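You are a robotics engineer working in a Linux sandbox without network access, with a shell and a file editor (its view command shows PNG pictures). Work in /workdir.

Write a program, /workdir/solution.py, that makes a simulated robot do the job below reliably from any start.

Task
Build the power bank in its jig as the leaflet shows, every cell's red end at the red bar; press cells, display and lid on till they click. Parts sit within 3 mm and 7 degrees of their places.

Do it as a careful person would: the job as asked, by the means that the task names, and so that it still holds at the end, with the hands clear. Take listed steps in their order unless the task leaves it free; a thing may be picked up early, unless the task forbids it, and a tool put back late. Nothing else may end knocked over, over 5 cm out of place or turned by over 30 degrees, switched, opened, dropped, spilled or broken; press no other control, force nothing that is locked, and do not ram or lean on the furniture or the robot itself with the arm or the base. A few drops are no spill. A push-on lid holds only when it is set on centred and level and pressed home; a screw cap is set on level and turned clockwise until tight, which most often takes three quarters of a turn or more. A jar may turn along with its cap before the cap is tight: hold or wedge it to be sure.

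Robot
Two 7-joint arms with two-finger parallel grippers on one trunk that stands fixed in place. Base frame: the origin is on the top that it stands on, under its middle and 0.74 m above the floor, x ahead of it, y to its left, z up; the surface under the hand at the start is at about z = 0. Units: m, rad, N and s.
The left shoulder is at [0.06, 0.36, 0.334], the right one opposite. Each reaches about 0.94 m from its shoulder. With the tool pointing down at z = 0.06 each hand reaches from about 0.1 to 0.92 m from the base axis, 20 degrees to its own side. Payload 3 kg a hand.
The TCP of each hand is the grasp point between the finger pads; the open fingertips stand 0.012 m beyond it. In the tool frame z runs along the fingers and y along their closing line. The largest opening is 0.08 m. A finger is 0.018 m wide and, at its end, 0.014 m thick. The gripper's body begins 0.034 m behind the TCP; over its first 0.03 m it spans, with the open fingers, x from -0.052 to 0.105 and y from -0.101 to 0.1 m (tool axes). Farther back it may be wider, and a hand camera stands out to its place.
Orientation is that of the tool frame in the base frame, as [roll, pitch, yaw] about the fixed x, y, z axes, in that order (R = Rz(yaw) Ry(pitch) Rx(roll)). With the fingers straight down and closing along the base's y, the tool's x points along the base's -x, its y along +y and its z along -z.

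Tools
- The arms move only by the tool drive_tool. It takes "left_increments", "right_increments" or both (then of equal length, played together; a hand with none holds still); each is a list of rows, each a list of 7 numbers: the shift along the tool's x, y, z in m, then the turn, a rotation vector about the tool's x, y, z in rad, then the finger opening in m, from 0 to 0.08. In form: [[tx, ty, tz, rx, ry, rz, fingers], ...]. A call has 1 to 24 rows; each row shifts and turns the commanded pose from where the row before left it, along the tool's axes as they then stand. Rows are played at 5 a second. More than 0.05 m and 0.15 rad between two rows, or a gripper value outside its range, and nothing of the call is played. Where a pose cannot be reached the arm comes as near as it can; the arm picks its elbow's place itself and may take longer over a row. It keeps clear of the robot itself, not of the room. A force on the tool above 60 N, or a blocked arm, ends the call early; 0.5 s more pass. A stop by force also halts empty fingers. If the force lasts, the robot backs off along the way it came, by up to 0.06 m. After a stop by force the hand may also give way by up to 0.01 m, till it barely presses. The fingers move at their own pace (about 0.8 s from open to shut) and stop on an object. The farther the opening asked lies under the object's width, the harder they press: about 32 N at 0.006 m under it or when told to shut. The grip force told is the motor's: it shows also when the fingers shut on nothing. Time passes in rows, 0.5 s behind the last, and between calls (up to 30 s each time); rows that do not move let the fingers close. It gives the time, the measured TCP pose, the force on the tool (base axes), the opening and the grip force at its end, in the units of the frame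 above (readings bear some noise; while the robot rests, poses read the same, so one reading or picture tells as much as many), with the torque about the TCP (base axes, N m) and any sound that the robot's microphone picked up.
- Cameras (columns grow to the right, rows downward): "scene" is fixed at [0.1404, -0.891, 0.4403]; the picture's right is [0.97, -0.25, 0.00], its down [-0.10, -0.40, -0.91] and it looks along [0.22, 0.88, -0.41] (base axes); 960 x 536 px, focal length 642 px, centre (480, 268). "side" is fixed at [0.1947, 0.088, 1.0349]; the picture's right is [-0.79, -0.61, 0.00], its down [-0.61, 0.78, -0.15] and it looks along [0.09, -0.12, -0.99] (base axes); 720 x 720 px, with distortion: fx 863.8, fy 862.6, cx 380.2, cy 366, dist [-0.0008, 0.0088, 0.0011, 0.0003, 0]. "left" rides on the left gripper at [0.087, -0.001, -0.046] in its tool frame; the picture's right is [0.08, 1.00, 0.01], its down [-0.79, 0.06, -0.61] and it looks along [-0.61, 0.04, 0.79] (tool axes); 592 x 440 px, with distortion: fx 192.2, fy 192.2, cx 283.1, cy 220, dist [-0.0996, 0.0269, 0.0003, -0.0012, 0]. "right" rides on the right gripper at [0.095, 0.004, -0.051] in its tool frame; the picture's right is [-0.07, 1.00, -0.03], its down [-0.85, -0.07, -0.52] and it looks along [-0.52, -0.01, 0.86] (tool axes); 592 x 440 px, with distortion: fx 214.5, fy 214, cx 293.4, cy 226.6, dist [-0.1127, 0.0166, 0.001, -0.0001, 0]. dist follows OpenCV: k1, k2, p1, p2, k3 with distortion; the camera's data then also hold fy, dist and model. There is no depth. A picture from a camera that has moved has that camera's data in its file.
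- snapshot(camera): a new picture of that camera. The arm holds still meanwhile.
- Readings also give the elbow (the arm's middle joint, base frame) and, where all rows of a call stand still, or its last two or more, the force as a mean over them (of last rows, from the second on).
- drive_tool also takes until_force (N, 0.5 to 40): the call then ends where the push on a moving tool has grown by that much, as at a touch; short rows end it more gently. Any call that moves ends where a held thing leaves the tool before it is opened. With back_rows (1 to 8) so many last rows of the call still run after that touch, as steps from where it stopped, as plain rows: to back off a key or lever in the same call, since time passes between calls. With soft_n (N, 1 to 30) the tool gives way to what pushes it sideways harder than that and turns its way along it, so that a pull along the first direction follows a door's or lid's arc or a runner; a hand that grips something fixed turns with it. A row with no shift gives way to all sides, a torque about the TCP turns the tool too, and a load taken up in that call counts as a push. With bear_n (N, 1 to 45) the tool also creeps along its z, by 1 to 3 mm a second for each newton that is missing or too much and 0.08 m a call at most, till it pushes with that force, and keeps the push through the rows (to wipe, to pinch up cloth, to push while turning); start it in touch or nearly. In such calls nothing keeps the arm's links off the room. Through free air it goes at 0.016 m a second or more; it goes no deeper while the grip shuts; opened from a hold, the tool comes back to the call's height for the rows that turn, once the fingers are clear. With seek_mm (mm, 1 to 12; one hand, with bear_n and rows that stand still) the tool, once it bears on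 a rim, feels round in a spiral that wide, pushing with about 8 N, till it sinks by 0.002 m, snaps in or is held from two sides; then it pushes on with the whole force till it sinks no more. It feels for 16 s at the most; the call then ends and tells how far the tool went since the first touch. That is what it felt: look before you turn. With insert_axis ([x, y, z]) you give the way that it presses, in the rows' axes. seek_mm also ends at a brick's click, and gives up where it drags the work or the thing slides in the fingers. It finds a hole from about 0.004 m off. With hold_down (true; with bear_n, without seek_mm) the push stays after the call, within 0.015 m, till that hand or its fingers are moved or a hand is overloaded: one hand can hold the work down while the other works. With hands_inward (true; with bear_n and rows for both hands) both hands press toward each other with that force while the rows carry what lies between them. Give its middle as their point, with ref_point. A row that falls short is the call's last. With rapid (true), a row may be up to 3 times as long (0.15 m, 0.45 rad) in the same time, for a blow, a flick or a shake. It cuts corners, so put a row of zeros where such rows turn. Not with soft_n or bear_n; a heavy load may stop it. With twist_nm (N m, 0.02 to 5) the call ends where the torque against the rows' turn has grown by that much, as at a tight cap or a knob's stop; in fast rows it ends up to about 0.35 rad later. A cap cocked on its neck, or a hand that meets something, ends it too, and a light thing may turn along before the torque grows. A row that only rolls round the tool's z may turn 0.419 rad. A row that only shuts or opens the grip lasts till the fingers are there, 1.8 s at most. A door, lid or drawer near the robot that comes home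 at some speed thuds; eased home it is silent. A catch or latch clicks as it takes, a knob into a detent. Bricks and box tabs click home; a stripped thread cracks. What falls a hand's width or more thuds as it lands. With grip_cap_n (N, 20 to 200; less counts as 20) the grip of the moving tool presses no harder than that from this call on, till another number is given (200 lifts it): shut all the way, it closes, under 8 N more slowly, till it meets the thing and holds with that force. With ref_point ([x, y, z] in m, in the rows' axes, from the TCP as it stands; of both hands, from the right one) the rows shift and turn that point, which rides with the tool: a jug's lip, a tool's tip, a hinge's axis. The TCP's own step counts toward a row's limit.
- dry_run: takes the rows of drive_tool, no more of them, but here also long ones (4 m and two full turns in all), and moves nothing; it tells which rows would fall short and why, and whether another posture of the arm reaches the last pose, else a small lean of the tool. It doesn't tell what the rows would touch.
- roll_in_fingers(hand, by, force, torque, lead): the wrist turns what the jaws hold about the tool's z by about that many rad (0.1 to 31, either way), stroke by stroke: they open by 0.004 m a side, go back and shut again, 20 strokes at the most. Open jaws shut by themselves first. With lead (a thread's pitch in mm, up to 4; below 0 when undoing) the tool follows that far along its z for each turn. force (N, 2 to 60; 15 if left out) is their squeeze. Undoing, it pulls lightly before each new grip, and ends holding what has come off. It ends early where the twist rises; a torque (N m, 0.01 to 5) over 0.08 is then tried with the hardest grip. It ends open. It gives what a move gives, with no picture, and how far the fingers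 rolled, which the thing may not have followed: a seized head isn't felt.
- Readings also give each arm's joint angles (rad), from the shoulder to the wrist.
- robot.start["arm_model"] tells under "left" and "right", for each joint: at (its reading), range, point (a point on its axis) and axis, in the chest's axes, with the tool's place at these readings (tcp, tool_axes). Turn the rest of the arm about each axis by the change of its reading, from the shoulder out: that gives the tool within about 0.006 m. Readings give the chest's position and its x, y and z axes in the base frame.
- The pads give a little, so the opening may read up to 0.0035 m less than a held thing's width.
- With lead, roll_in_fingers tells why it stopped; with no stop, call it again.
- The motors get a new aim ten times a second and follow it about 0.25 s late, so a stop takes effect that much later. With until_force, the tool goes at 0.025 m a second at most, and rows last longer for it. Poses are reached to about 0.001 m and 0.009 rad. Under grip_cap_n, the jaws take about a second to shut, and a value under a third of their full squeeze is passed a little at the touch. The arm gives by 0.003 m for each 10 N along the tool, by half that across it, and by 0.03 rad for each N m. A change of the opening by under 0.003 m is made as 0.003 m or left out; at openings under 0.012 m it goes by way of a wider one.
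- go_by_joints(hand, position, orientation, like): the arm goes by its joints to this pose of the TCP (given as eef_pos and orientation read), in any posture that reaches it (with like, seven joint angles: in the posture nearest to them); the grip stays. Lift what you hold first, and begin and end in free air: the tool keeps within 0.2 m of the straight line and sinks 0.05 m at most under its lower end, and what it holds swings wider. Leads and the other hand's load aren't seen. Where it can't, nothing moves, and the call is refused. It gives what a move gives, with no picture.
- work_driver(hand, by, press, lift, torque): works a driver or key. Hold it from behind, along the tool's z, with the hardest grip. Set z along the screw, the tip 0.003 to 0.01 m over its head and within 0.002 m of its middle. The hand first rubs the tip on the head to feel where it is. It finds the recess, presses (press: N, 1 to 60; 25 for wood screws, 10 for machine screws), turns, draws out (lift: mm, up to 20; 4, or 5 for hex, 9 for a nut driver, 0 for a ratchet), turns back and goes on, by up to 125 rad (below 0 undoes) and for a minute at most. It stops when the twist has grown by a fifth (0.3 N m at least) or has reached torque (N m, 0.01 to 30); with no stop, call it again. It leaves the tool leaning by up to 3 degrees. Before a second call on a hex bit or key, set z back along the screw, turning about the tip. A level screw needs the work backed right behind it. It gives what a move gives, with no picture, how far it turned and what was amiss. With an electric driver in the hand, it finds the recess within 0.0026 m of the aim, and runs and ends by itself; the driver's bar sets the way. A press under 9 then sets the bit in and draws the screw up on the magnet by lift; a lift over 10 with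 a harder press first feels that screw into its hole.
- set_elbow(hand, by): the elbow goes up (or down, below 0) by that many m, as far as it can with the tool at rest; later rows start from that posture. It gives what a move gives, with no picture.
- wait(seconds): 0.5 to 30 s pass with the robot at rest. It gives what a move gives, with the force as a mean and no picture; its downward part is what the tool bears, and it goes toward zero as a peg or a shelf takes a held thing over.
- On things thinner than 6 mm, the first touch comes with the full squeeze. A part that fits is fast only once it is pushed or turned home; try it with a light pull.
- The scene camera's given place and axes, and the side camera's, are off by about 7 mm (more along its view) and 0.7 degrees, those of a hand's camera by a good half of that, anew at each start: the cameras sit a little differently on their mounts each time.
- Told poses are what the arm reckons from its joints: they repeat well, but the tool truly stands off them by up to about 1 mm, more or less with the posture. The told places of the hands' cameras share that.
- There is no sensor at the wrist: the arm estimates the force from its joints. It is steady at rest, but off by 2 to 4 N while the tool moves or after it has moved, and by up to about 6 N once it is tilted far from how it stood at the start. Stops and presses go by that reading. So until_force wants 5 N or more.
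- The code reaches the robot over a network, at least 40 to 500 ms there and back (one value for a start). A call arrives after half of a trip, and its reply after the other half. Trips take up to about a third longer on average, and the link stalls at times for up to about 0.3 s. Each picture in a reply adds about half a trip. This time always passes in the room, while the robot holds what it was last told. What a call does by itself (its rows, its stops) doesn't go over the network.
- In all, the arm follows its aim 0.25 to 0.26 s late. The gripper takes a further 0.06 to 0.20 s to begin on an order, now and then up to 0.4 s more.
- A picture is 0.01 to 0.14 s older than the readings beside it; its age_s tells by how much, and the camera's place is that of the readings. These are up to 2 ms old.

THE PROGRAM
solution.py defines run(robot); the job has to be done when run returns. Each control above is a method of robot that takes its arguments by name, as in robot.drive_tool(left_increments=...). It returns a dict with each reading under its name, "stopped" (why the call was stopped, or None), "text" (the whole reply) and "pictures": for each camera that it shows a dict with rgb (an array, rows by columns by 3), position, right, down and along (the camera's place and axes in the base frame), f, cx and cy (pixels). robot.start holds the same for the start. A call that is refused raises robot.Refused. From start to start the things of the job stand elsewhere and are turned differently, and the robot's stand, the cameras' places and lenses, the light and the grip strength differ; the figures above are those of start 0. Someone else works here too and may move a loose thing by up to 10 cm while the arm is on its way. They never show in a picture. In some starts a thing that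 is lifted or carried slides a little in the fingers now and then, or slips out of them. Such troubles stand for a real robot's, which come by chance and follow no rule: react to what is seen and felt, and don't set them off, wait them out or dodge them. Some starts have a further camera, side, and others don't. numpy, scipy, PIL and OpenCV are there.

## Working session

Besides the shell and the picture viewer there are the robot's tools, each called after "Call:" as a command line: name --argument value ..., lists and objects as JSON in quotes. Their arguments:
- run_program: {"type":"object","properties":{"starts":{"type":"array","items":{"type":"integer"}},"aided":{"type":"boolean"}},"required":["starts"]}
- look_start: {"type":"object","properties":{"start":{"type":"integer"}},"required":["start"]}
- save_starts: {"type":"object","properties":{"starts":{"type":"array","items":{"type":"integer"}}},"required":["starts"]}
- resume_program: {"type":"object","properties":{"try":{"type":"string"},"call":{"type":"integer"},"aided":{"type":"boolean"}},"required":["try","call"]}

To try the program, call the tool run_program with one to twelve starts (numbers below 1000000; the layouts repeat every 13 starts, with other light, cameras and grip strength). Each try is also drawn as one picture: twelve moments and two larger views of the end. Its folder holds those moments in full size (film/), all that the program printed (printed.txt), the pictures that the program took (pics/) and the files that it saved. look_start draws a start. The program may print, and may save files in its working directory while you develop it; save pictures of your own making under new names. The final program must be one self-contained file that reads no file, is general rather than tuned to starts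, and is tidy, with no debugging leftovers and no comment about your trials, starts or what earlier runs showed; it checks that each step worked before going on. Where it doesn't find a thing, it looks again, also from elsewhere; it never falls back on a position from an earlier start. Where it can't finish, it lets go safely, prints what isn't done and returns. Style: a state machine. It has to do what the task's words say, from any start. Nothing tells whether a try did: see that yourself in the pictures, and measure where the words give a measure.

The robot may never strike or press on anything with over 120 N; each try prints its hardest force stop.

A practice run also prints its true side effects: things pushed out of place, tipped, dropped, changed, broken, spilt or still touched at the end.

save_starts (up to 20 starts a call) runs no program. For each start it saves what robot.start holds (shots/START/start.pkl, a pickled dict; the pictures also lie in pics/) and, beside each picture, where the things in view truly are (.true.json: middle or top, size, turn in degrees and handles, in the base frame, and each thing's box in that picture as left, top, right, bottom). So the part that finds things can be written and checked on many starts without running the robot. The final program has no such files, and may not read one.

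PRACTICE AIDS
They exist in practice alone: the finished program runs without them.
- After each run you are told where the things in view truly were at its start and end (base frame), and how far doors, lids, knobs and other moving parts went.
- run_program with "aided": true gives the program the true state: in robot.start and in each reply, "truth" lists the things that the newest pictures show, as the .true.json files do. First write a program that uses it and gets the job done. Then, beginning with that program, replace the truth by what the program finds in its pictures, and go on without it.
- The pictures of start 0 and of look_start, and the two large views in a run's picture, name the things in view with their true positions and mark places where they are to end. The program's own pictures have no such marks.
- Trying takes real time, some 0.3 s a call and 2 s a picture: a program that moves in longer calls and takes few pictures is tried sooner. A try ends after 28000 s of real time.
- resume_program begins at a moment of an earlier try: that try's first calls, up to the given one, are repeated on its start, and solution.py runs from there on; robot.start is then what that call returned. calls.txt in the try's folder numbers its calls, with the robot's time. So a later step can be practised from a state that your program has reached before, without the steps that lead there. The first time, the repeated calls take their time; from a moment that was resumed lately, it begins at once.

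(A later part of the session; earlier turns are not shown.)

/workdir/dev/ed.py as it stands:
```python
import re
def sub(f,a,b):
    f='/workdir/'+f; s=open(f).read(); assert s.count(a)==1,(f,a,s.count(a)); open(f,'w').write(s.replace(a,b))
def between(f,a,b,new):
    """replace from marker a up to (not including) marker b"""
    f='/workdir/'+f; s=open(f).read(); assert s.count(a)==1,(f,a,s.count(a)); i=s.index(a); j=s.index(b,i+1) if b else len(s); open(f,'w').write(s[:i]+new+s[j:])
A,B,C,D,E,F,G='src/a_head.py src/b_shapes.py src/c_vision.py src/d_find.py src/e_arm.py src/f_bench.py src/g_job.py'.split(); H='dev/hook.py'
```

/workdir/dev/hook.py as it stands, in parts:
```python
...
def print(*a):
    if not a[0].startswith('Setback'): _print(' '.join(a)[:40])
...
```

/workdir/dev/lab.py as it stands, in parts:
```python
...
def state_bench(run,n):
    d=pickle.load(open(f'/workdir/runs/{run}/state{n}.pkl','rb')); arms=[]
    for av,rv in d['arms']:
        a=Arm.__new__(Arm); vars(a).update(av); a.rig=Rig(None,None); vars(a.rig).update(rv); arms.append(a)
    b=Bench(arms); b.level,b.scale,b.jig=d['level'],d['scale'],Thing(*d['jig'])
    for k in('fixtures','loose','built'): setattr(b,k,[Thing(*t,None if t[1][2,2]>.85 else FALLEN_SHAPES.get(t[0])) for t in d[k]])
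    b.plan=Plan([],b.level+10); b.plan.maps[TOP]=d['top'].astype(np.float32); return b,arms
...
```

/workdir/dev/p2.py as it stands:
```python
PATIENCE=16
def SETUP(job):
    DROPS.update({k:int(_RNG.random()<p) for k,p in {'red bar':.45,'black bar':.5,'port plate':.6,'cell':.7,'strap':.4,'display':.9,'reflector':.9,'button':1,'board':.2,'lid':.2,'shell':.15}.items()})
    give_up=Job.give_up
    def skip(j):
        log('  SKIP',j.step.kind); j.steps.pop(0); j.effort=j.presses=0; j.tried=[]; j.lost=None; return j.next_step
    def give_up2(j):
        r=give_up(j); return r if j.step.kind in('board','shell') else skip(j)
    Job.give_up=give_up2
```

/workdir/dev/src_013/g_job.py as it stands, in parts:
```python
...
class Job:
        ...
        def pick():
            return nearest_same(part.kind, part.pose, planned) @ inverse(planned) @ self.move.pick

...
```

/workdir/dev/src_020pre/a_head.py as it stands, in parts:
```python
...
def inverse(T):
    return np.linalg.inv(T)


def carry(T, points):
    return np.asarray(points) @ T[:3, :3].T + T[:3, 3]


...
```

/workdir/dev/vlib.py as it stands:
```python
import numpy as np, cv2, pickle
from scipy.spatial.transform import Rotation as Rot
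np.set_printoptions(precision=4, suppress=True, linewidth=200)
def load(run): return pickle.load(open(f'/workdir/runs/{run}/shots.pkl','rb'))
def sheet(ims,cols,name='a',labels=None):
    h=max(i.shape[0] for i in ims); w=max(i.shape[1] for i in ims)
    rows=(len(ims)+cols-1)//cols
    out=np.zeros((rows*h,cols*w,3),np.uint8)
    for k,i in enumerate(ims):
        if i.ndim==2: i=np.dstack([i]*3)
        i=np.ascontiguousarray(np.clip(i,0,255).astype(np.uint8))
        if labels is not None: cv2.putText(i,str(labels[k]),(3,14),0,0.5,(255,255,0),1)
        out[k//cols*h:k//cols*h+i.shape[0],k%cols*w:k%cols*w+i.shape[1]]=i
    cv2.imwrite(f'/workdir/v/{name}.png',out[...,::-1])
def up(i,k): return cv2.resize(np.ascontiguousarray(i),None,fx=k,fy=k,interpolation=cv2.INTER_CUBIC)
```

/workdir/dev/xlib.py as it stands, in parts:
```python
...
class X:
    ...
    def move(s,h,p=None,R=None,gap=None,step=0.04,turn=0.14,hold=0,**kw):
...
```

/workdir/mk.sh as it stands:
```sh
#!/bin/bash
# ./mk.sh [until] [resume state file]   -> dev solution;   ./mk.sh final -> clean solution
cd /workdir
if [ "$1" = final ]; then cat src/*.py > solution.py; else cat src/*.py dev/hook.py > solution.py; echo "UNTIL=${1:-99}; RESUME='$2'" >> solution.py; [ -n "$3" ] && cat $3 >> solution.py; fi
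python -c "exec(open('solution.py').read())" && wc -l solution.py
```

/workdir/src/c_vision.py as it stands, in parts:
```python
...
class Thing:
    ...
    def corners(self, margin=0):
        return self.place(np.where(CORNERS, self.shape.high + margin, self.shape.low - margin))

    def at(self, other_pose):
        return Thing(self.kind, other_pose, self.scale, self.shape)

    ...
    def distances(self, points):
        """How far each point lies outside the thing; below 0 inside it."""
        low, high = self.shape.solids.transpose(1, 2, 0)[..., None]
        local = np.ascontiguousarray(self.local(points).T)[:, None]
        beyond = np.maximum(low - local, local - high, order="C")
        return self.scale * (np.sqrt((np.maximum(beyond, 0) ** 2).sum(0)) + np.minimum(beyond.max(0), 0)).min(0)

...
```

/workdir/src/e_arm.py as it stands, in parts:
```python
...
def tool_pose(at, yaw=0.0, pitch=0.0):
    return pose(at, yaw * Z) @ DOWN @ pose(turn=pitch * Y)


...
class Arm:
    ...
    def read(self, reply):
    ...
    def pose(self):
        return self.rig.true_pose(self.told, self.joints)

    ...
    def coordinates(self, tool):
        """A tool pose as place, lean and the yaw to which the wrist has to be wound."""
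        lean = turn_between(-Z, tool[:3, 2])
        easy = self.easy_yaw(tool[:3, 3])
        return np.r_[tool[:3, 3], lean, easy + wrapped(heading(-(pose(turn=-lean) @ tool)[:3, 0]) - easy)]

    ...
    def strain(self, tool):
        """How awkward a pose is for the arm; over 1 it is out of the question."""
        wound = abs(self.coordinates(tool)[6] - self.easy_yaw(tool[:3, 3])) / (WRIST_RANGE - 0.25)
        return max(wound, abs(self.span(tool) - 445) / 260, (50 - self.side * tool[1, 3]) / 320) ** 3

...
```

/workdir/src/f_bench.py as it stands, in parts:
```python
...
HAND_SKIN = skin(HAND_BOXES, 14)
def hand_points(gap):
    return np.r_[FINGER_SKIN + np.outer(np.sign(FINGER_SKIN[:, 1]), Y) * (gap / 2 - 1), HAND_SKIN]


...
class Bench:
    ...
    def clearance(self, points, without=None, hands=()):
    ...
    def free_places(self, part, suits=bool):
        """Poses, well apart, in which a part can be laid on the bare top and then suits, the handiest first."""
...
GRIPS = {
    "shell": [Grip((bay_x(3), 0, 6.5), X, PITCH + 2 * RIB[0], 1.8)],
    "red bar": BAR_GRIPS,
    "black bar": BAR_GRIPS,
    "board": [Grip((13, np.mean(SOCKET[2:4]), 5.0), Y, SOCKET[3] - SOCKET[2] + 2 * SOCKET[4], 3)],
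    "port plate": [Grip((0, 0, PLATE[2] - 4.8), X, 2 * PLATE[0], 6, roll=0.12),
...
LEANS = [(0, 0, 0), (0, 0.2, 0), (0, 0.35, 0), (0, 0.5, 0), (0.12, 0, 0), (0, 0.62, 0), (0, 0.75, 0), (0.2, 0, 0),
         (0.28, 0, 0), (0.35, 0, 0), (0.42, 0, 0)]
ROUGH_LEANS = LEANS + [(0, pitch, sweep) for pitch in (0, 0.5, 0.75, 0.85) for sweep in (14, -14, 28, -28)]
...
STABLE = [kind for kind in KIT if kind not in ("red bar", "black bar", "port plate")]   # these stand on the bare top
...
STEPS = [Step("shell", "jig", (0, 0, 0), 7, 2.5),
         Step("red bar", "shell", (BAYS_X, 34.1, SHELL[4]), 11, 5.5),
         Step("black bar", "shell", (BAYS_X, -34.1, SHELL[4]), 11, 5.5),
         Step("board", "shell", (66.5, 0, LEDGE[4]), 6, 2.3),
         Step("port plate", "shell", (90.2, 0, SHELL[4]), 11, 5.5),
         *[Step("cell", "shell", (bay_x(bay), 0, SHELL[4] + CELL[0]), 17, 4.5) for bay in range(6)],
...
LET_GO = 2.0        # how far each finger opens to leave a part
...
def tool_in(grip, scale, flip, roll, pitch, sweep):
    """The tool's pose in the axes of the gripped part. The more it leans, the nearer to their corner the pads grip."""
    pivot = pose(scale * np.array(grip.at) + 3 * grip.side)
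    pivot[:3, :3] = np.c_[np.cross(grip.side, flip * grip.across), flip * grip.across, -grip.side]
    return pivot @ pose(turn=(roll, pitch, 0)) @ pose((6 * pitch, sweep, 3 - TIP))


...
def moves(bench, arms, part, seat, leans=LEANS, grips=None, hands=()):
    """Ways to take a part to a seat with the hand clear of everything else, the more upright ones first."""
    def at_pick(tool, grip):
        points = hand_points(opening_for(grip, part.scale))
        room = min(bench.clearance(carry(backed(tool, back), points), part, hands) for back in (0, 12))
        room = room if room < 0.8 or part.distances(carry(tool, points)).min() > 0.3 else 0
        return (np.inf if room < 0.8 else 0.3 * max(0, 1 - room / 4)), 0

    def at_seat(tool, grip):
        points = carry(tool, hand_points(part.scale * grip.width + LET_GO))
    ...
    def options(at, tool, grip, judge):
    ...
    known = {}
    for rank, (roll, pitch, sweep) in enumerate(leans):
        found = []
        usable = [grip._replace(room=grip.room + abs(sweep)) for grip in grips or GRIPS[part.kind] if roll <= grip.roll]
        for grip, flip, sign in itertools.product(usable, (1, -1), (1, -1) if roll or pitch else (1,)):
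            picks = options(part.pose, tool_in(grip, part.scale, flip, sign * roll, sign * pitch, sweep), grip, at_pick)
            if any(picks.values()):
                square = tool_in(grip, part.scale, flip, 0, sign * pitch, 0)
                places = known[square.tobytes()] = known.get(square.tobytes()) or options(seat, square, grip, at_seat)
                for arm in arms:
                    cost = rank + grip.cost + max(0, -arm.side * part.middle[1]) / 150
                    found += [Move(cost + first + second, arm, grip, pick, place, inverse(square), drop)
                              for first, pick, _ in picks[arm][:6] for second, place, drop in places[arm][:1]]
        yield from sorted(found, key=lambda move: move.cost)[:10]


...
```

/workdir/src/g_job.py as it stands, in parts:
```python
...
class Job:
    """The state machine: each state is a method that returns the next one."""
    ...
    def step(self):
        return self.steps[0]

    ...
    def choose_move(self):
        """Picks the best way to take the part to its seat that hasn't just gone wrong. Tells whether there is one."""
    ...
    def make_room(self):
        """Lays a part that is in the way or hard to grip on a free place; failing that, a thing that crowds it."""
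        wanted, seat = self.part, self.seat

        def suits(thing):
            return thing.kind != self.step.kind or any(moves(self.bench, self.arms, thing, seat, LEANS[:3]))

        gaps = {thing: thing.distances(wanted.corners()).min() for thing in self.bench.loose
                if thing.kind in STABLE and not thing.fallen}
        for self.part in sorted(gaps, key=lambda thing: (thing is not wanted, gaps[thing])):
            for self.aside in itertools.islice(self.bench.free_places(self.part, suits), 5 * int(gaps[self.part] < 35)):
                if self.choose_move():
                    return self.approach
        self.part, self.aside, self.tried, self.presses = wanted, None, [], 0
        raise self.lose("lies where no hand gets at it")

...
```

```bash
cd /workdir/dev; cat > t43.py <<'E'
exec(open('lab.py').read())
for r,n in (('019_start48',2210),('018_start35',599)):
  b,arms=state_bench(r,n); step=STEPS[-4]; t=[x for x in b.loose if x.kind==step.kind][0]; a=arms[0]
  seat=next(x for x in b.parts if x.kind==step.base).pose@pose(b.scale*np.array(step.at))
  P=list(itertools.islice(b.free_places(t),5)); print(b.scale,[p[:2,3].round() for p in P],[any(moves(b,arms,t.at(p),seat,LEANS[:3])) for p in P])
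  print([len(list(moves(b,arms,t,p,ROUGH_LEANS))) for p in P])
  for g in GRIPS['display']:
    for flip in (1,-1):
      for pitch in (0,.2,-.2):
        pts=carry(seat@tool_in(g,t.scale,flip,0,pitch,0),hand_points(t.scale*g.width+LET_GO))
        print(g.at,g.width,flip,pitch,[(x.kind,round(x.distances(pts).min(),1)) for x in b.parts+b.fixtures if x.distances(pts).min()<.5],[round(b.clearance(pts+d*Z,t),1) for d in (1,1.5,2,2.5,3)])
E
python t43.py | sed 's/np.float64//g;s/array//g'
```

```text
0.9771885344627005 [([ 378., -380.]), ([ 362., -444.]), ([ 330., -316.]), ([ 442., -380.]), ([ 426., -444.])] [True, False, True, True, False]
[0, 0, 0, 0, 0]
(0, 0, 7.0) 25.74 1 0 [('board', (-0.7))] [(-0.4), (0.1), (0.6), (1.1), (1.6)]
(0, 0, 7.0) 25.74 1 0.2 [('board', (-1.3))] [(-0.3), (0.1), (0.2), (0.7), (1.2)]
(0, 0, 7.0) 25.74 1 -0.2 [('board', (-1.3))] [(-0.3), (0.1), (0.2), (0.7), (1.2)]
(0, 0, 7.0) 25.74 -1 0 [('board', (-0.7))] [(-0.4), (0.1), (0.6), (1.1), (1.6)]
(0, 0, 7.0) 25.74 -1 0.2 [('board', (-1.3))] [(-0.3), (0.1), (0.2), (0.7), (1.2)]
(0, 0, 7.0) 25.74 -1 -0.2 [('board', (-1.3))] [(-0.3), (0.1), (0.2), (0.7), (1.2)]
(0, 0, 6.0) 13.84 1 0 [('board', (-0.6)), ('cell', (-2.3))] [(-2.1), (-1.8), (-1.3), (-0.9), (-0.4)]
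(0, 0, 6.0) 13.84 1 0.2 [('board', (-2.1)), ('cell', (-2.4))] [(-2.2), (-2.0), (-1.9), (-1.7), (-1.6)]
(0, 0, 6.0) 13.84 1 -0.2 [('board', (-0.0)), ('cell', (-2.2))] [(-2.2), (-2.2), (-2.3), (-2.1), (-1.7)]
(0, 0, 6.0) 13.84 -1 0 [('board', (-0.6)), ('cell', (-2.3))] [(-2.1), (-1.8), (-1.3), (-0.9), (-0.4)]
(0, 0, 6.0) 13.84 -1 0.2 [('board', (-0.0)), ('cell', (-2.2))] [(-2.2), (-2.2), (-2.3), (-2.1), (-1.7)]
(0, 0, 6.0) 13.84 -1 -0.2 [('board', (-2.1)), ('cell', (-2.4))] [(-2.2), (-2.0), (-1.9), (-1.7), (-1.6)]
(0, 0, 8.0) 25.74 1 0 [('board', (-0.4))] [(0.6), (1.1), (1.6), (2.1), (2.6)]
(0, 0, 8.0) 25.74 1 0.2 [('board', (-0.4))] [(0.1), (0.6), (1.1), (1.6), (2.1)]
(0, 0, 8.0) 25.74 1 -0.2 [('board', (-0.4))] [(0.1), (0.6), (1.1), (1.6), (2.1)]
(0, 0, 8.0) 25.74 -1 0 [('board', (-0.4))] [(0.6), (1.1), (1.6), (2.1), (2.6)]
(0, 0, 8.0) 25.74 -1 0.2 [('board', (-0.4))] [(0.1), (0.6), (1.1), (1.6), (2.1)]
(0, 0, 8.0) 25.74 -1 -0.2 [('board', (-0.4))] [(0.1), (0.6), (1.1), (1.6), (2.1)]
0.9775476406851781 [([ 378., -380.]), ([ 362., -444.]), ([394., -76.]), ([ 330., -316.]), ([ 442., -380.])] [True, False, True, True, True]
[0, 0, 12, 0, 0]
(0, 0, 7.0) 25.74 1 0 [('board', (-0.7))] [(-0.4), (0.1), (0.6), (1.1), (1.6)]
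(0, 0, 7.0) 25.74 1 0.2 [('board', (-1.3))] [(-0.3), (0.1), (0.2), (0.7), (1.2)]
(0, 0, 7.0) 25.74 1 -0.2 [('board', (-1.3))] [(-0.3), (0.1), (0.2), (0.7), (1.2)]
(0, 0, 7.0) 25.74 -1 0 [('board', (-0.7))] [(-0.4), (0.1), (0.6), (1.1), (1.6)]
(0, 0, 7.0) 25.74 -1 0.2 [('board', (-1.3))] [(-0.3), (0.1), (0.2), (0.7), (1.2)]
(0, 0, 7.0) 25.74 -1 -0.2 [('board', (-1.3))] [(-0.3), (0.1), (0.2), (0.7), (1.2)]
(0, 0, 6.0) 13.84 1 0 [('board', (-0.6)), ('cell', (-2.1))] [(-1.8), (-1.7), (-1.3), (-0.8), (-0.4)]
(0, 0, 6.0) 13.84 1 0.2 [('board', (-2.1)), ('cell', (-2.3))] [(-2.3), (-2.1), (-2.0), (-1.8), (-1.7)]
(0, 0, 6.0) 13.84 1 -0.2 [('board', (-0.0)), ('cell', (-2.3))] [(-2.3), (-2.1), (-2.0), (-1.8), (-1.7)]
(0, 0, 6.0) 13.84 -1 0 [('board', (-0.6)), ('cell', (-2.1))] [(-1.8), (-1.7), (-1.3), (-0.8), (-0.4)]
(0, 0, 6.0) 13.84 -1 0.2 [('board', (-0.0)), ('cell', (-2.3))] [(-2.3), (-2.1), (-2.0), (-1.8), (-1.7)]
(0, 0, 6.0) 13.84 -1 -0.2 [('board', (-2.1)), ('cell', (-2.3))] [(-2.3), (-2.1), (-2.0), (-1.8), (-1.7)]
(0, 0, 8.0) 25.74 1 0 [('board', (-0.4))] [(0.6), (1.1), (1.6), (2.1), (2.6)]
(0, 0, 8.0) 25.74 1 0.2 [('board', (-0.3))] [(0.1), (0.6), (1.1), (1.6), (2.1)]
(0, 0, 8.0) 25.74 1 -0.2 [('board', (-0.3))] [(0.1), (0.6), (1.1), (1.6), (2.1)]
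(0, 0, 8.0) 25.74 -1 0 [('board', (-0.4))] [(0.6), (1.1), (1.6), (2.1), (2.6)]
(0, 0, 8.0) 25.74 -1 0.2 [('board', (-0.3))] [(0.1), (0.6), (1.1), (1.6), (2.1)]
(0, 0, 8.0) 25.74 -1 -0.2 [('board', (-0.3))] [(0.1), (0.6), (1.1), (1.6), (2.1)]
```

```bash
cd /workdir && cat > /tmp/e.py <<'E'
exec(open('/workdir/dev/ed.py').read())
sub(F,'''                places = known[square.tobytes()] = known.get(square.tobytes()) or options(seat, square, grip, at_seat)
''','''                places = picks if seat is None else known.get(square.tobytes()) or options(seat, square, grip, at_seat)
                known[square.tobytes()] = places
''')
sub(F,'"""Ways to take a part to a seat with the hand clear of everything else, the more upright ones first."""','"""Ways to take a part, to a seat if one is given, with the hand clear of everything else; the more upright ones first."""')
between(G,'''        wanted, seat = self.part, self.seat
''','''        self.part, self.aside, self.tried, self.presses = wanted''','''        bench, wanted, seat = self.bench, self.part, self.seat

        def suits(thing):
            tools = [(move.arm, thing.pose @ inverse(self.part.pose) @ move.pick) for move in picks]
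            reached = any(arm.strain(tool) < 0.7 and bench.clearance(carry(tool, HAND_SKIN)) > 1 for arm, tool in tools)
            return reached and (thing.kind != self.step.kind or any(moves(bench, self.arms, thing, seat, LEANS[:3])))

        gaps = {thing: thing.distances(wanted.corners()).min() for thing in bench.loose
                if thing.kind in STABLE and not thing.fallen}
        for self.part in sorted(gaps, key=lambda thing: (thing is not wanted, gaps[thing])):
            picks = gaps[self.part] < 35 and list(itertools.islice(moves(bench, self.arms, self.part, None, ROUGH_LEANS), 10))
            for self.aside in itertools.islice(bench.free_places(self.part, suits), 6 if picks else 0):
                if self.choose_move():
                    return self.approach
''')
E
python /tmp/e.py; cd dev; cat > t43.py <<'E'
exec(open('lab.py').read())
def test(r,left):
  st=sorted(int(f.split('state')[-1][:-4]) for f in glob.glob(f'/workdir/runs/{r}/state*'))
  n=next(n for n in st if pickle.load(open(f'/workdir/runs/{r}/state{n}.pkl','rb'))['left']==left)
  b,arms=state_bench(r,n); j=Job.__new__(Job); j.bench,j.arms,j.steps,j.aside,j.tried,j.hold,j.arm,j.effort,j.presses,j.lost=b,arms,STEPS[-left:],None,[],None,arms[0],0,0,None
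  j.use=lambda a:None
  for a in arms: a.reaches=lambda *a:True; a.aim=tool_pose((370, 460 * a.side, 380), -a.side * np.pi / 2)
  t0=time.time(); s=j.next_step
  try:
    while s!=j.approach and s.__name__ in('next_step','make_room'): s=s()
  except Setback as e: print(r,left,e); return
  m=j.move if s==j.approach else None
  if not m or m.cost>4 or j.aside is not None: print(r,j.step.kind,s.__name__,m and (j.part.kind,m.arm.name,round(m.cost,1),m.grip.width,m.grip.room,m.pick[:3,3].round(),m.arm.coordinates(m.pick)[[3,4,6]],j.aside is not None and j.aside[:2,3].round()),f'{time.time()-t0:.0f}s')
for r in ['019_start48']+[f'018_start{k}' for k in (26,27,28,29,30,31,32,33,34,35,37,38)]:
  for left in (16,15,14,13,12,11,5,4,3,2,1):
    try: test(r,left)
    except StopIteration: pass
E
python t43.py | sed 's/np.float64//g;s/array//g'
```

```text
019_start48 display approach ('display', 'right', (10.0), 13.84, 3, ([ 183., -283.,   16.]), ([-0.48,  0.57,  0.7 ]), ([ 378., -396.])) 1s
019_start48 reflector approach ('reflector', 'right', (11.7), 14.8, 17, ([ 388., -336.,   15.]), ([ 0.  , -0.  ,  1.31]), ([ 378., -396.])) 13s
018_start26 shell approach ('lid', 'right', (0.3), 13.6, 6, ([282., -73.,  36.]), ([ 0.  , -0.  ,  0.24]), ([ 458., -412.])) 0s
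018_start27 port plate approach ('port plate', 'right', (8.2), 58.2, 4, ([ 249., -352.,   25.]), ([-0.02,  0.35,  3.2 ]), False) 0s
018_start28 display approach ('display', 'right', (7.6), 25.74, 2, ([ 550., -240.,   17.]), ([ 0.1 , -0.33,  0.3 ]), False) 0s
018_start28 lid approach ('lid', 'right', (1.0), 13.6, 6, ([ 317., -309.,   28.]), ([ 0.02, -0.01,  1.08]), ([ 458., -348.])) 0s
018_start29 display approach ('display', 'right', (6.0), 25.74, 2, ([ 409., -141.,   15.]), ([-0.02, -0.  ,  1.67]), False) 0s
018_start29 lid approach ('lid', 'right', (4.2), 13.6, 4, ([ 499., -228.,   38.]), ([-0.  ,  0.  ,  1.61]), False) 0s
018_start31 port plate search_widely None 0s
018_start32 display approach ('display', 'left', (9.8), 25.74, 2, ([130., -56.,  11.]), ([ 0.5 , -0.04, -1.66]), False) 1s
018_start32 button approach ('button', 'right', (30.3), 10.8, 31, ([ 167., -426.,   11.]), ([-0.12,  0.84,  0.15]), ([410.,   4.])) 9s
018_start34 red bar approach ('red bar', 'left', (11.9), 2.3, 6, ([524., 161.,  25.]), ([-0.04, -0.42, -1.66]), False) 2s
018_start34 display approach ('display', 'left', (8.7), 25.74, 2, ([469.,  34.,  12.]), ([-0.01, -0.12, -1.63]), False) 1s
018_start35 display approach ('display', 'right', (10.0), 13.84, 3, ([ 183., -284.,   16.]), ([-0.49,  0.57,  0.7 ]), ([ 378., -396.])) 1s
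018_start35 reflector approach ('reflector', 'right', (11.8), 14.8, 17, ([ 387., -336.,   15.]), ([-0.  , -0.  ,  1.31]), ([ 378., -396.])) 14s
018_start37 cell search_widely None 0s
```

```bash
cd /workdir
./mk.sh 99 '' dev/p2.py && rm -rf dev/src_020pre && cp -r src dev/src_020
```

```text
2400 solution.py
```

Call:
run_program --starts '[52,53,54,55,56,57,58,59,60,61,62,63]' --aided true

```text
start 52: the program did not end by itself; ended at 278 s after 241 calls; force stops 0; side effects: none; picture: runs/020_start52/film.png
truly, at the start (base frame, m): power bank shell middle [0.453, -0.061, 0.011], turned -91.0 degrees; red contact bar middle [0.451, 0.163, 0.012], turned -84.0 degrees; black contact bar middle [0.412, 0.158, 0.012], turned -84.0 degrees; power bank board middle [0.391, -0.222, 0.016], turned -84.0 degrees; port plate middle [0.264, -0.249, 0.014], turned 6.0 degrees; cell strap middle [0.325, -0.274, 0.012], turned -84.0 degrees; lamp reflector middle [0.248, -0.212, 0.009], turned 105.0 degrees; power button middle [0.35, -0.374, 0.007], turned 166.0 degrees; round cell middle [0.392, 0.309, 0.009], turned -90.0 degrees; round cell middle [0.343, 0.151, 0.013], turned -84.0 degrees; round cell middle [0.401, 0.041, 0.009], turned 116.0 degrees; round cell middle [0.232, 0.288, 0.009], turned 134.0 degrees; round cell middle [0.245, 0.14, 0.013], turned -84.0 degrees; round cell middle [0.209, 0.057, 0.013], turned 17.0 degrees; charge display middle [0.344, -0.456, 0.005], turned 12.0 degrees; power bank lid middle [0.282, -0.073, 0.022], turned -166.0 degrees
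truly, at the end (base frame, m): power bank shell middle [0.453, -0.061, 0.011], turned -91.0 degrees; red contact bar middle [0.451, 0.163, 0.012], turned -84.0 degrees; black contact bar middle [0.412, 0.158, 0.012], turned -84.0 degrees; power bank board middle [0.391, -0.222, 0.016], turned -84.0 degrees; port plate middle [0.264, -0.249, 0.014], turned 6.0 degrees; cell strap middle [0.325, -0.274, 0.012], turned -84.0 degrees; lamp reflector middle [0.248, -0.212, 0.009], turned 105.0 degrees; power button middle [0.35, -0.374, 0.007], turned 166.0 degrees; round cell middle [0.392, 0.309, 0.009], turned -90.0 degrees; round cell middle [0.343, 0.151, 0.013], turned -84.0 degrees; round cell middle [0.401, 0.041, 0.009], turned 116.0 degrees; round cell middle [0.232, 0.288, 0.009], turned 134.0 degrees; round cell middle [0.245, 0.14, 0.013], turned -84.0 degrees; round cell middle [0.209, 0.057, 0.013], turned 17.0 degrees; charge display middle [0.344, -0.456, 0.005], turned 12.0 degrees; power bank lid middle [0.282, -0.073, 0.022], turned -166.0 degrees

start 53: the program ran to its end; ended at 1276 s after 1537 calls; force stops 0; side effects: none; picture: runs/020_start53/film.png
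truly, at the start (base frame, m): power bank shell middle [0.413, -0.166, 0.006], turned -88.0 degrees; red contact bar middle [0.466, 0.049, 0.007], turned -86.0 degrees; black contact bar middle [0.425, 0.046, 0.007], turned -86.0 degrees; power bank board middle [0.381, -0.331, 0.011], turned -86.0 degrees; port plate middle [0.248, -0.352, 0.009], turned 4.0 degrees; cell strap middle [0.31, -0.382, 0.007], turned -86.0 degrees; lamp reflector middle [0.078, -0.225, 0.0], turned 49.0 degrees; power button middle [0.229, -0.523, 0.002], turned -3.0 degrees; round cell middle [0.255, 0.192, 0.004], turned 142.0 degrees; round cell middle [0.352, 0.042, 0.008], turned -86.0 degrees; round cell middle [0.481, -0.023, 0.008], turned -13.0 degrees; round cell middle [0.144, -0.067, 0.004], turned 138.0 degrees; round cell middle [0.249, 0.036, 0.008], turned -86.0 degrees; round cell middle [0.236, -0.043, 0.008], turned 105.0 degrees; charge display middle [0.228, -0.224, 0.0], turned -178.0 degrees; power bank lid middle [0.491, -0.47, 0.015], turned -6.0 degrees
truly, at the end (base frame, m): power bank shell middle [0.297, -0.172, 0.015], turned -87.0 degrees; red contact bar middle [0.435, -0.008, 0.006], turned -88.0 degrees; black contact bar middle [0.424, 0.046, 0.007], turned -86.0 degrees; power bank board middle [0.381, -0.331, 0.011], turned -86.0 degrees; port plate middle [0.248, -0.352, 0.009], turned 4.0 degrees; cell strap middle [0.31, -0.382, 0.007], turned -86.0 degrees; lamp reflector middle [0.078, -0.225, 0.0], turned 49.0 degrees; power button middle [0.229, -0.523, 0.002], turned -3.0 degrees; round cell middle [0.255, 0.192, 0.004], turned 142.0 degrees; round cell middle [0.352, 0.042, 0.008], turned -86.0 degrees; round cell middle [0.329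, 0.163, 0.004], turned -93.0 degrees; round cell middle [0.144, -0.067, 0.004], turned 138.0 degrees; round cell middle [0.249, 0.036, 0.008], turned -86.0 degrees; round cell middle [0.236, -0.043, 0.008], turned 105.0 degrees; charge display middle [0.228, -0.224, 0.0], turned -178.0 degrees; power bank lid middle [0.491, -0.47, 0.015], turned -6.0 degrees
Not done: red bar, black bar, board, por
Not done: black bar, board, port plate, 
Not done: board, port plate, cell, cell,

start 54: the program did not end by itself; ended at 248 s after 183 calls; force stops 0; side effects: none; picture: runs/020_start54/film.png
truly, at the start (base frame, m): power bank shell middle [0.463, 0.022, 0.008], turned -101.0 degrees; red contact bar middle [0.515, 0.235, 0.009], turned -94.0 degrees; black contact bar middle [0.477, 0.238, 0.009], turned -94.0 degrees; power bank board middle [0.38, -0.129, 0.012], turned -100.0 degrees; port plate middle [0.256, -0.121, 0.011], turned -10.0 degrees; cell strap middle [0.306, -0.16, 0.009], turned -100.0 degrees; lamp reflector middle [0.408, -0.3, 0.002], turned 50.0 degrees; power button middle [0.124, -0.074, 0.003], turned 153.0 degrees; round cell middle [0.321, 0.386, 0.006], turned -108.0 degrees; round cell middle [0.41, 0.243, 0.01], turned -94.0 degrees; round cell middle [0.407, 0.193, 0.01], turned -94.0 degrees; round cell middle [0.159, 0.243, 0.006], turned 33.0 degrees; round cell middle [0.242, 0.22, 0.008], turned -75.0 degrees; round cell middle [0.214, 0.134, 0.006], turned -150.0 degrees; charge display middle [0.551, -0.24, 0.002], turned 17.0 degrees; power bank lid middle [0.318, -0.308, 0.013], turned 62.0 degrees
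truly, at the end (base frame, m): power bank shell middle [0.33, 0.037, 0.016], turned -94.0 degrees; red contact bar middle [0.364, 0.057, 0.015], turned -94.0 degrees; black contact bar middle [0.477, 0.238, 0.009], turned -94.0 degrees; power bank board middle [0.38, -0.129, 0.012], turned -100.0 degrees; port plate middle [0.256, -0.121, 0.011], turned -10.0 degrees; cell strap middle [0.306, -0.16, 0.009], turned -100.0 degrees; lamp reflector middle [0.408, -0.3, 0.002], turned 50.0 degrees; power button middle [0.124, -0.074, 0.003], turned 153.0 degrees; round cell middle [0.321, 0.386, 0.006], turned -108.0 degrees; round cell middle [0.41, 0.243, 0.01], turned -94.0 degrees; round cell middle [0.407, 0.193, 0.01], turned -94.0 degrees; round cell middle [0.159, 0.243, 0.006], turned 33.0 degrees; round cell middle [0.242, 0.22, 0.008], turned -75.0 degrees; round cell middle [0.214, 0.134, 0.006], turned -150.0 degrees; charge display middle [0.551, -0.24, 0.002], turned 17.0 degrees; power bank lid middle [0.318, -0.308, 0.013], turned 62.0 degrees

start 55: the program did not end by itself; ended at 249 s after 188 calls; force stops 0; side effects: none; picture: runs/020_start55/film.png
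truly, at the start (base frame, m): power bank shell middle [0.495, -0.02, 0.005], turned -89.0 degrees; red contact bar middle [0.504, 0.192, 0.006], turned -88.0 degrees; black contact bar middle [0.465, 0.19, 0.006], turned -88.0 degrees; power bank board middle [0.416, -0.187, 0.009], turned -88.0 degrees; port plate middle [0.288, -0.205, 0.008], turned 2.0 degrees; cell strap middle [0.346, -0.235, 0.006], turned -88.0 degrees; lamp reflector middle [0.204, -0.22, -0.001], turned 176.0 degrees; power button middle [0.346, -0.39, 0.0], turned -94.0 degrees; round cell middle [0.393, 0.24, 0.007], turned -88.0 degrees; round cell middle [0.395, 0.188, 0.007], turned -88.0 degrees; round cell middle [0.53, 0.125, 0.006], turned 159.0 degrees; round cell middle [0.2, 0.267, 0.003], turned 152.0 degrees; round cell middle [0.134, 0.081, 0.003], turned 13.0 degrees; round cell middle [0.324, 0.11, 0.007], turned 90.0 degrees; charge display middle [0.41, -0.145, 0.0], turned -85.0 degrees; power bank lid middle [0.499, -0.229, 0.019], turned -88.0 degrees
truly, at the end (base frame, m): power bank shell middle [0.336, -0.025, 0.013], turned -88.0 degrees; red contact bar middle [0.435, 0.093, 0.005], turned -87.0 degrees; black contact bar middle [0.465, 0.19, 0.006], turned -88.0 degrees; power bank board middle [0.416, -0.187, 0.009], turned -88.0 degrees; port plate middle [0.288, -0.205, 0.008], turned 2.0 degrees; cell strap middle [0.346, -0.235, 0.006], turned -88.0 degrees; lamp reflector middle [0.204, -0.22, -0.001], turned 176.0 degrees; power button middle [0.346, -0.39, 0.0], turned -94.0 degrees; round cell middle [0.393, 0.24, 0.007], turned -88.0 degrees; round cell middle [0.395, 0.188, 0.007], turned -88.0 degrees; round cell middle [0.531, 0.124, 0.006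], turned 160.0 degrees; round cell middle [0.2, 0.267, 0.003], turned 152.0 degrees; round cell middle [0.134, 0.081, 0.003], turned 13.0 degrees; round cell middle [0.324, 0.11, 0.007], turned 90.0 degrees; charge display middle [0.41, -0.145, 0.0], turned -85.0 degrees; power bank lid middle [0.499, -0.229, 0.019], turned -88.0 degrees

start 56: the program ran to its end; ended at 3548 s after 2261 calls; force stops 2, the hardest at 78 N; side effects: none; picture: runs/020_start56/film.png
truly, at the start (base frame, m): power bank shell middle [0.461, -0.002, 0.002], turned -88.0 degrees; red contact bar middle [0.491, 0.217, 0.003], turned -91.0 degrees; black contact bar middle [0.449, 0.218, 0.003], turned -91.0 degrees; power bank board middle [0.375, -0.153, 0.007], turned -91.0 degrees; port plate middle [0.238, -0.165, 0.005], turned -1.0 degrees; cell strap middle [0.298, -0.2, 0.003], turned -91.0 degrees; lamp reflector middle [0.218, -0.211, 0.0], turned -79.0 degrees; power button middle [0.23, 0.073, -0.003], turned 102.0 degrees; round cell middle [0.427, 0.36, 0.0], turned -126.0 degrees; round cell middle [0.375, 0.22, 0.004], turned -91.0 degrees; round cell middle [0.374, 0.165, 0.004], turned -91.0 degrees; round cell middle [0.277, 0.347, -0.001], turned -131.0 degrees; round cell middle [0.269, 0.222, 0.004], turned -91.0 degrees; round cell middle [0.269, 0.167, 0.004], turned -91.0 degrees; charge display middle [0.144, -0.16, -0.005], turned 96.0 degrees; power bank lid middle [0.386, -0.333, 0.008], turned 14.0 degrees
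truly, at the end (base frame, m): 
Not done: black bar, board, port plate, 
Not done: port plate, cell, cell, cell, 
Not done: strap, display, reflector, but
Not done: reflector, button, lid
Not done: button, lid

start 57: the program did not end by itself; ended at 211 s after 144 calls; force stops 0; side effects: none; picture: runs/020_start57/film.png
truly, at the start (base frame, m): power bank shell middle [0.447, 0.035, 0.003], turned -90.0 degrees; red contact bar middle [0.463, 0.232, 0.004], turned -89.0 degrees; black contact bar middle [0.425, 0.232, 0.004], turned -89.0 degrees; power bank board middle [0.369, -0.146, 0.008], turned -89.0 degrees; port plate middle [0.245, -0.16, 0.006], turned 1.0 degrees; cell strap middle [0.301, -0.19, 0.004], turned -89.0 degrees; lamp reflector middle [0.147, -0.118, -0.003], turned 91.0 degrees; power button middle [0.213, -0.077, -0.001], turned 84.0 degrees; round cell middle [0.318, 0.368, 0.001], turned 147.0 degrees; round cell middle [0.358, 0.231, 0.005], turned -89.0 degrees; round cell middle [0.338, 0.141, 0.003], turned -115.0 degrees; round cell middle [0.173, 0.254, 0.001], turned -120.0 degrees; round cell middle [0.066, 0.14, 0.001], turned -91.0 degrees; round cell middle [0.164, 0.041, 0.001], turned 68.0 degrees; charge display middle [0.368, -0.072, -0.003], turned -166.0 degrees; power bank lid middle [0.395, -0.324, 0.008], turned 145.0 degrees
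truly, at the end (base frame, m): power bank shell middle [0.447, 0.035, 0.003], turned -90.0 degrees; red contact bar middle [0.463, 0.232, 0.004], turned -89.0 degrees; black contact bar middle [0.425, 0.232, 0.004], turned -89.0 degrees; power bank board middle [0.369, -0.146, 0.008], turned -89.0 degrees; port plate middle [0.245, -0.16, 0.006], turned 1.0 degrees; cell strap middle [0.301, -0.19, 0.004], turned -89.0 degrees; lamp reflector middle [0.147, -0.118, -0.003], turned 91.0 degrees; power button middle [0.213, -0.077, -0.001], turned 84.0 degrees; round cell middle [0.318, 0.368, 0.001], turned 147.0 degrees; round cell middle [0.358, 0.231, 0.005], turned -89.0 degrees; round cell middle [0.338, 0.141, 0.003], turned -115.0 degrees; round cell middle [0.173, 0.254, 0.001], turned -120.0 degrees; round cell middle [0.066, 0.14, 0.001], turned -91.0 degrees; round cell middle [0.164, 0.041, 0.001], turned 68.0 degrees; charge display middle [0.368, -0.072, -0.003], turned -166.0 degrees; power bank lid middle [0.395, -0.324, 0.008], turned 145.0 degrees

start 58: the program ran to its end; ended at 2683 s after 2401 calls; force stops 0; side effects: none; picture: runs/020_start58/film.png
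truly, at the start (base frame, m): power bank shell middle [0.446, -0.065, 0.002], turned -98.0 degrees; red contact bar middle [0.462, 0.195, 0.003], turned -102.0 degrees; black contact bar middle [0.421, 0.203, 0.003], turned -102.0 degrees; power bank board middle [0.354, -0.207, 0.007], turned -97.0 degrees; port plate middle [0.217, -0.204, 0.005], turned -7.0 degrees; cell strap middle [0.273, -0.245, 0.003], turned -97.0 degrees; lamp reflector middle [0.31, -0.155, 0.004], turned 81.0 degrees; power button middle [0.158, -0.399, -0.003], turned -121.0 degrees; round cell middle [0.313, 0.281, 0.004], turned 170.0 degrees; round cell middle [0.349, 0.219, 0.004], turned -102.0 degrees; round cell middle [0.394, 0.048, 0.0], turned -29.0 degrees; round cell middle [0.286, 0.324, 0.003], turned 20.0 degrees; round cell middle [0.172, 0.245, 0.002], turned 84.0 degrees; round cell middle [0.199, 0.11, 0.0], turned 126.0 degrees; charge display middle [0.13, -0.054, -0.005], turned 85.0 degrees; power bank lid middle [0.375, -0.397, 0.011], turned 71.0 degrees
truly, at the end (base frame, m): power bank shell middle [0.299, -0.036, 0.011], turned -97.0 degrees; red contact bar middle [0.41, -0.05, -0.004], turned 178.0 degrees; black contact bar middle [0.224, -0.002, -0.009], turned -91.0 degrees; power bank board middle [0.29, -0.105, 0.013], turned -95.0 degrees; port plate middle [0.288, -0.13, 0.011], turned -97.0 degrees; cell strap middle [0.303, -0.011, 0.021], turned -97.0 degrees; lamp reflector middle [0.306, -0.118, 0.015], turned -165.0 degrees; power button middle [0.442, -0.142, -0.003], turned -24.0 degrees; round cell middle [0.303, 0.001, 0.01], turned 84.0 degrees; round cell middle [0.309, 0.047, 0.01], turned -97.0 degrees; round cell middle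 [0.295, -0.069, 0.01], turned -96.0 degrees; round cell middle [0.394, -0.093, 0.0], turned -16.0 degrees; round cell middle [0.172, 0.245, 0.002], turned 84.0 degrees; round cell middle [0.306, 0.024, 0.01], turned 82.0 degrees; charge display middle [0.299, -0.095, 0.015], turned 84.0 degrees; power bank lid middle [0.299, -0.036, 0.026], turned -97.0 degrees
Not done: cell, cell, cell, strap, displ
Not done: cell, cell, strap, display, re
Not done: cell, strap, display, reflecto
Not done: button, lid

start 59: the program ran to its end; ended at 1827 s after 1265 calls; force stops 0; side effects: none; picture: runs/020_start59/film.png
truly, at the start (base frame, m): power bank shell middle [0.458, -0.008, 0.003], turned -104.0 degrees; red contact bar middle [0.491, 0.195, 0.004], turned -87.0 degrees; black contact bar middle [0.453, 0.194, 0.004], turned -87.0 degrees; power bank board middle [0.357, -0.197, 0.007], turned -84.0 degrees; port plate middle [0.236, -0.223, 0.006], turned 6.0 degrees; cell strap middle [0.294, -0.247, 0.004], turned -84.0 degrees; lamp reflector middle [0.249, -0.028, -0.003], turned 29.0 degrees; power button middle [0.203, -0.103, -0.001], turned 59.0 degrees; round cell middle [0.299, 0.299, 0.001], turned 114.0 degrees; round cell middle [0.386, 0.191, 0.005], turned -87.0 degrees; round cell middle [0.353, 0.11, 0.004], turned -55.0 degrees; round cell middle [0.181, 0.229, 0.001], turned 135.0 degrees; round cell middle [0.291, 0.187, 0.005], turned -88.0 degrees; round cell middle [0.195, 0.055, 0.001], turned -66.0 degrees; charge display middle [0.212, -0.371, -0.003], turned 118.0 degrees; power bank lid middle [0.439, -0.231, 0.016], turned -84.0 degrees
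truly, at the end (base frame, m): power bank shell middle [0.327, -0.022, 0.011], turned -87.0 degrees; red contact bar middle [0.359, 0.001, 0.01], turned -87.0 degrees; black contact bar middle [0.294, -0.001, 0.01], turned -87.0 degrees; power bank board middle [0.33, -0.085, 0.013], turned -85.0 degrees; port plate middle [0.332, -0.108, 0.011], turned -87.0 degrees; cell strap middle [0.327, 0.001, 0.02], turned -87.0 degrees; lamp reflector middle [0.358, -0.076, 0.014], turned 148.0 degrees; power button middle [0.234, 0.021, -0.001], turned -90.0 degrees; round cell middle [0.329, -0.051, 0.01], turned -88.0 degrees; round cell middle [0.324, 0.054, 0.01], turned -87.0 degrees; round cell middle [0.326, 0.012, 0.01], turned -88.0 degrees; round cell middle [0.328, -0.03, 0.01], turned -87.0 degrees; round cell middle [0.325, 0.033, 0.01], turned -88.0 degrees; round cell middle [0.327, -0.009, 0.01], turned -88.0 degrees; charge display middle [0.336, -0.074, 0.015], turned -85.0 degrees; power bank lid middle [0.328, -0.022, 0.025], turned -87.0 degrees
Not done: reflector, button, lid
Not done: button, lid

start 60: the program did not end by itself; ended at 289 s after 230 calls; force stops 0; side effects: none; picture: runs/020_start60/film.png
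truly, at the start (base frame, m): power bank shell middle [0.457, -0.075, 0.008], turned -90.0 degrees; red contact bar middle [0.525, 0.123, 0.009], turned -95.0 degrees; black contact bar middle [0.483, 0.127, 0.009], turned -95.0 degrees; power bank board middle [0.383, -0.238, 0.013], turned -95.0 degrees; port plate middle [0.245, -0.24, 0.011], turned -5.0 degrees; cell strap middle [0.303, -0.279, 0.009], turned -95.0 degrees; lamp reflector middle [0.434, -0.415, 0.001], turned -93.0 degrees; power button middle [0.548, -0.295, 0.003], turned -126.0 degrees; round cell middle [0.462, 0.269, 0.005], turned -132.0 degrees; round cell middle [0.409, 0.134, 0.01], turned -95.0 degrees; round cell middle [0.404, 0.079, 0.01], turned -95.0 degrees; round cell middle [0.337, 0.289, 0.005], turned -75.0 degrees; round cell middle [0.123, 0.15, 0.005], turned 18.0 degrees; round cell middle [0.19, 0.076, 0.005], turned 18.0 degrees; power bank lid middle [0.259, -0.412, 0.014], turned -58.0 degrees; leaflet middle [0.643, 0.011, 0.129], turned -94.0 degrees
truly, at the end (base frame, m): power bank shell middle [0.323, -0.071, 0.016], turned -95.0 degrees; red contact bar middle [0.361, -0.049, 0.015], turned -95.0 degrees; black contact bar middle [0.254, -0.033, -0.003], turned -92.0 degrees; power bank board middle [0.383, -0.238, 0.013], turned -95.0 degrees; port plate middle [0.245, -0.24, 0.011], turned -5.0 degrees; cell strap middle [0.303, -0.279, 0.009], turned -95.0 degrees; lamp reflector middle [0.434, -0.415, 0.001], turned -93.0 degrees; power button middle [0.548, -0.295, 0.003], turned -126.0 degrees; round cell middle [0.462, 0.269, 0.005], turned -132.0 degrees; round cell middle [0.416, 0.133, 0.01], turned -95.0 degrees; round cell middle [0.411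, 0.079, 0.01], turned -95.0 degrees; round cell middle [0.337, 0.289, 0.005], turned -75.0 degrees; round cell middle [0.123, 0.15, 0.005], turned 18.0 degrees; round cell middle [0.19, 0.076, 0.005], turned 18.0 degrees; power bank lid middle [0.259, -0.412, 0.014], turned -58.0 degrees; parts mat middle [0.364, -0.284, 0.002], turned -95.0 degrees

start 61: the program ran to its end; ended at 1615 s after 1226 calls; force stops 0; side effects: none; picture: runs/020_start61/film.png
truly, at the start (base frame, m): power bank shell middle [0.156, 0.014, 0.008], turned 102.0 degrees; red contact bar middle [0.447, 0.232, 0.009], turned -86.0 degrees; black contact bar middle [0.408, 0.229, 0.009], turned -86.0 degrees; power bank board middle [0.374, -0.151, 0.013], turned -86.0 degrees; port plate middle [0.249, -0.173, 0.011], turned 4.0 degrees; cell strap middle [0.308, -0.2, 0.009], turned -86.0 degrees; lamp reflector middle [0.4, -0.339, 0.002], turned -114.0 degrees; power button middle [0.392, 0.076, 0.004], turned 106.0 degrees; round cell middle [0.389, 0.372, 0.006], turned -42.0 degrees; round cell middle [0.34, 0.224, 0.01], turned -86.0 degrees; round cell middle [0.333, 0.152, 0.01], turned 96.0 degrees; round cell middle [0.278, 0.373, 0.006], turned -43.0 degrees; round cell middle [0.143, 0.2, 0.006], turned -167.0 degrees; round cell middle [0.247, 0.166, 0.01], turned -86.0 degrees; charge display middle [0.181, -0.285, 0.002], turned 130.0 degrees; power bank lid middle [0.46, -0.284, 0.017], turned 10.0 degrees
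truly, at the end (base frame, m): power bank shell middle [0.288, 0.009, 0.016], turned -86.0 degrees; red contact bar middle [0.32, 0.035, 0.015], turned -86.0 degrees; black contact bar middle [0.253, 0.03, 0.015], turned -86.0 degrees; power bank board middle [0.293, -0.056, 0.019], turned -86.0 degrees; port plate middle [0.267, -0.124, 0.005], turned -86.0 degrees; cell strap middle [0.287, 0.033, 0.026], turned -86.0 degrees; lamp reflector middle [0.31, -0.065, 0.02], turned -82.0 degrees; power button middle [0.496, 0.037, 0.003], turned 171.0 degrees; round cell middle [0.282, 0.087, 0.016], turned -86.0 degrees; round cell middle [0.284, 0.066, 0.016], turned -86.0 degrees; round cell middle [0.289, 0.001, 0.016], turned -86.0 degrees; round cell middle [0.287, 0.022, 0.016], turned -86.0 degrees; round cell middle [0.29, -0.021, 0.016], turned -86.0 degrees; round cell middle [0.285, 0.044, 0.016], turned -86.0 degrees; charge display middle [0.3, -0.044, 0.02], turned -86.0 degrees; power bank lid middle [0.288, 0.009, 0.031], turned -86.0 degrees
Not done: port plate, cell, cell, cell, 
Not done: button, lid

start 62: the program did not end by itself; ended at 470 s after 431 calls; force stops 0; side effects: none; picture: runs/020_start62/film.png
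truly, at the start (base frame, m): power bank shell middle [0.427, -0.087, 0.004], turned -98.0 degrees; red contact bar middle [0.454, 0.188, 0.005], turned -85.0 degrees; black contact bar middle [0.412, 0.185, 0.005], turned -85.0 degrees; power bank board middle [0.355, -0.244, 0.009], turned -95.0 degrees; port plate middle [0.218, -0.245, 0.007], turned -5.0 degrees; cell strap middle [0.274, -0.279, 0.005], turned -93.0 degrees; lamp reflector middle [0.166, -0.154, -0.002], turned -158.0 degrees; power button middle [0.159, -0.229, -0.001], turned 12.0 degrees; round cell middle [0.335, 0.234, 0.006], turned -85.0 degrees; round cell middle [0.339, 0.18, 0.006], turned -85.0 degrees; round cell middle [0.344, 0.125, 0.006], turned -85.0 degrees; round cell middle [0.262, 0.318, 0.002], turned 127.0 degrees; round cell middle [0.166, 0.203, 0.004], turned -130.0 degrees; round cell middle [0.226, 0.024, 0.002], turned 176.0 degrees; charge display middle [0.532, -0.354, -0.002], turned -82.0 degrees; power bank lid middle [0.345, -0.419, 0.01], turned -24.0 degrees
truly, at the end (base frame, m): power bank shell middle [0.305, -0.042, 0.017], turned -95.0 degrees; red contact bar middle [0.454, 0.188, 0.005], turned -85.0 degrees; black contact bar middle [0.412, 0.185, 0.005], turned -85.0 degrees; power bank board middle [0.355, -0.244, 0.009], turned -95.0 degrees; port plate middle [0.218, -0.245, 0.007], turned -5.0 degrees; cell strap middle [0.274, -0.279, 0.005], turned -93.0 degrees; lamp reflector middle [0.166, -0.154, -0.002], turned -158.0 degrees; power button middle [0.159, -0.229, -0.001], turned 12.0 degrees; round cell middle [0.335, 0.234, 0.006], turned -85.0 degrees; round cell middle [0.339, 0.18, 0.006], turned -85.0 degrees; round cell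 middle [0.344, 0.125, 0.006], turned -85.0 degrees; round cell middle [0.262, 0.318, 0.002], turned 127.0 degrees; round cell middle [0.166, 0.203, 0.004], turned -130.0 degrees; round cell middle [0.226, 0.024, 0.002], turned 176.0 degrees; charge display middle [0.532, -0.354, -0.002], turned -82.0 degrees; power bank lid middle [0.345, -0.419, 0.01], turned -24.0 degrees

start 63: the program ran to its end; ended at 1398 s after 2168 calls; force stops 0; side effects: none; picture: runs/020_start63/film.png
truly, at the start (base frame, m): power bank shell middle [0.397, 0.016, 0.005], turned -94.0 degrees; red contact bar middle [0.463, 0.221, 0.006], turned -88.0 degrees; black contact bar middle [0.424, 0.22, 0.006], turned -88.0 degrees; power bank board middle [0.371, -0.157, 0.01], turned -88.0 degrees; port plate middle [0.244, -0.174, 0.008], turned 2.0 degrees; cell strap middle [0.302, -0.204, 0.006], turned -88.0 degrees; lamp reflector middle [0.163, 0.02, -0.001], turned 74.0 degrees; power button middle [0.323, -0.316, 0.001], turned -66.0 degrees; round cell middle [0.449, 0.36, 0.003], turned -162.0 degrees; round cell middle [0.355, 0.219, 0.007], turned -88.0 degrees; round cell middle [0.356, 0.168, 0.007], turned -88.0 degrees; round cell middle [0.29, 0.291, 0.007], turned 5.0 degrees; round cell middle [0.112, 0.11, 0.003], turned -16.0 degrees; round cell middle [0.258, 0.165, 0.007], turned -88.0 degrees; charge display middle [0.362, -0.353, -0.001], turned -120.0 degrees; power bank lid middle [0.453, -0.199, 0.019], turned -88.0 degrees
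truly, at the end (base frame, m): power bank shell middle [0.293, 0.006, 0.013], turned -88.0 degrees; red contact bar middle [0.442, 0.215, -0.001], turned -85.0 degrees; black contact bar middle [0.424, 0.22, 0.006], turned -88.0 degrees; power bank board middle [0.371, -0.157, 0.01], turned -88.0 degrees; port plate middle [0.244, -0.174, 0.008], turned 2.0 degrees; cell strap middle [0.302, -0.204, 0.006], turned -88.0 degrees; lamp reflector middle [0.163, 0.02, -0.001], turned 74.0 degrees; power button middle [0.323, -0.316, 0.001], turned -66.0 degrees; round cell middle [0.449, 0.36, 0.003], turned -162.0 degrees; round cell middle [0.355, 0.219, 0.007], turned -88.0 degrees; round cell middle [0.356, 0.168, 0.007], turned -88.0 degrees; round cell middle [0.288, 0.291, 0.007], turned 5.0 degrees; round cell middle [0.112, 0.11, 0.003], turned -16.0 degrees; round cell middle [0.258, 0.165, 0.007], turned -88.0 degrees; charge display middle [0.362, -0.353, -0.001], turned -120.0 degrees; power bank lid middle [0.453, -0.199, 0.019], turned -88.0 degrees
Not done: red bar, black bar, board, por
Not done: black bar, board, port plate, 
Not done: board, port plate, cell, cell,
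```

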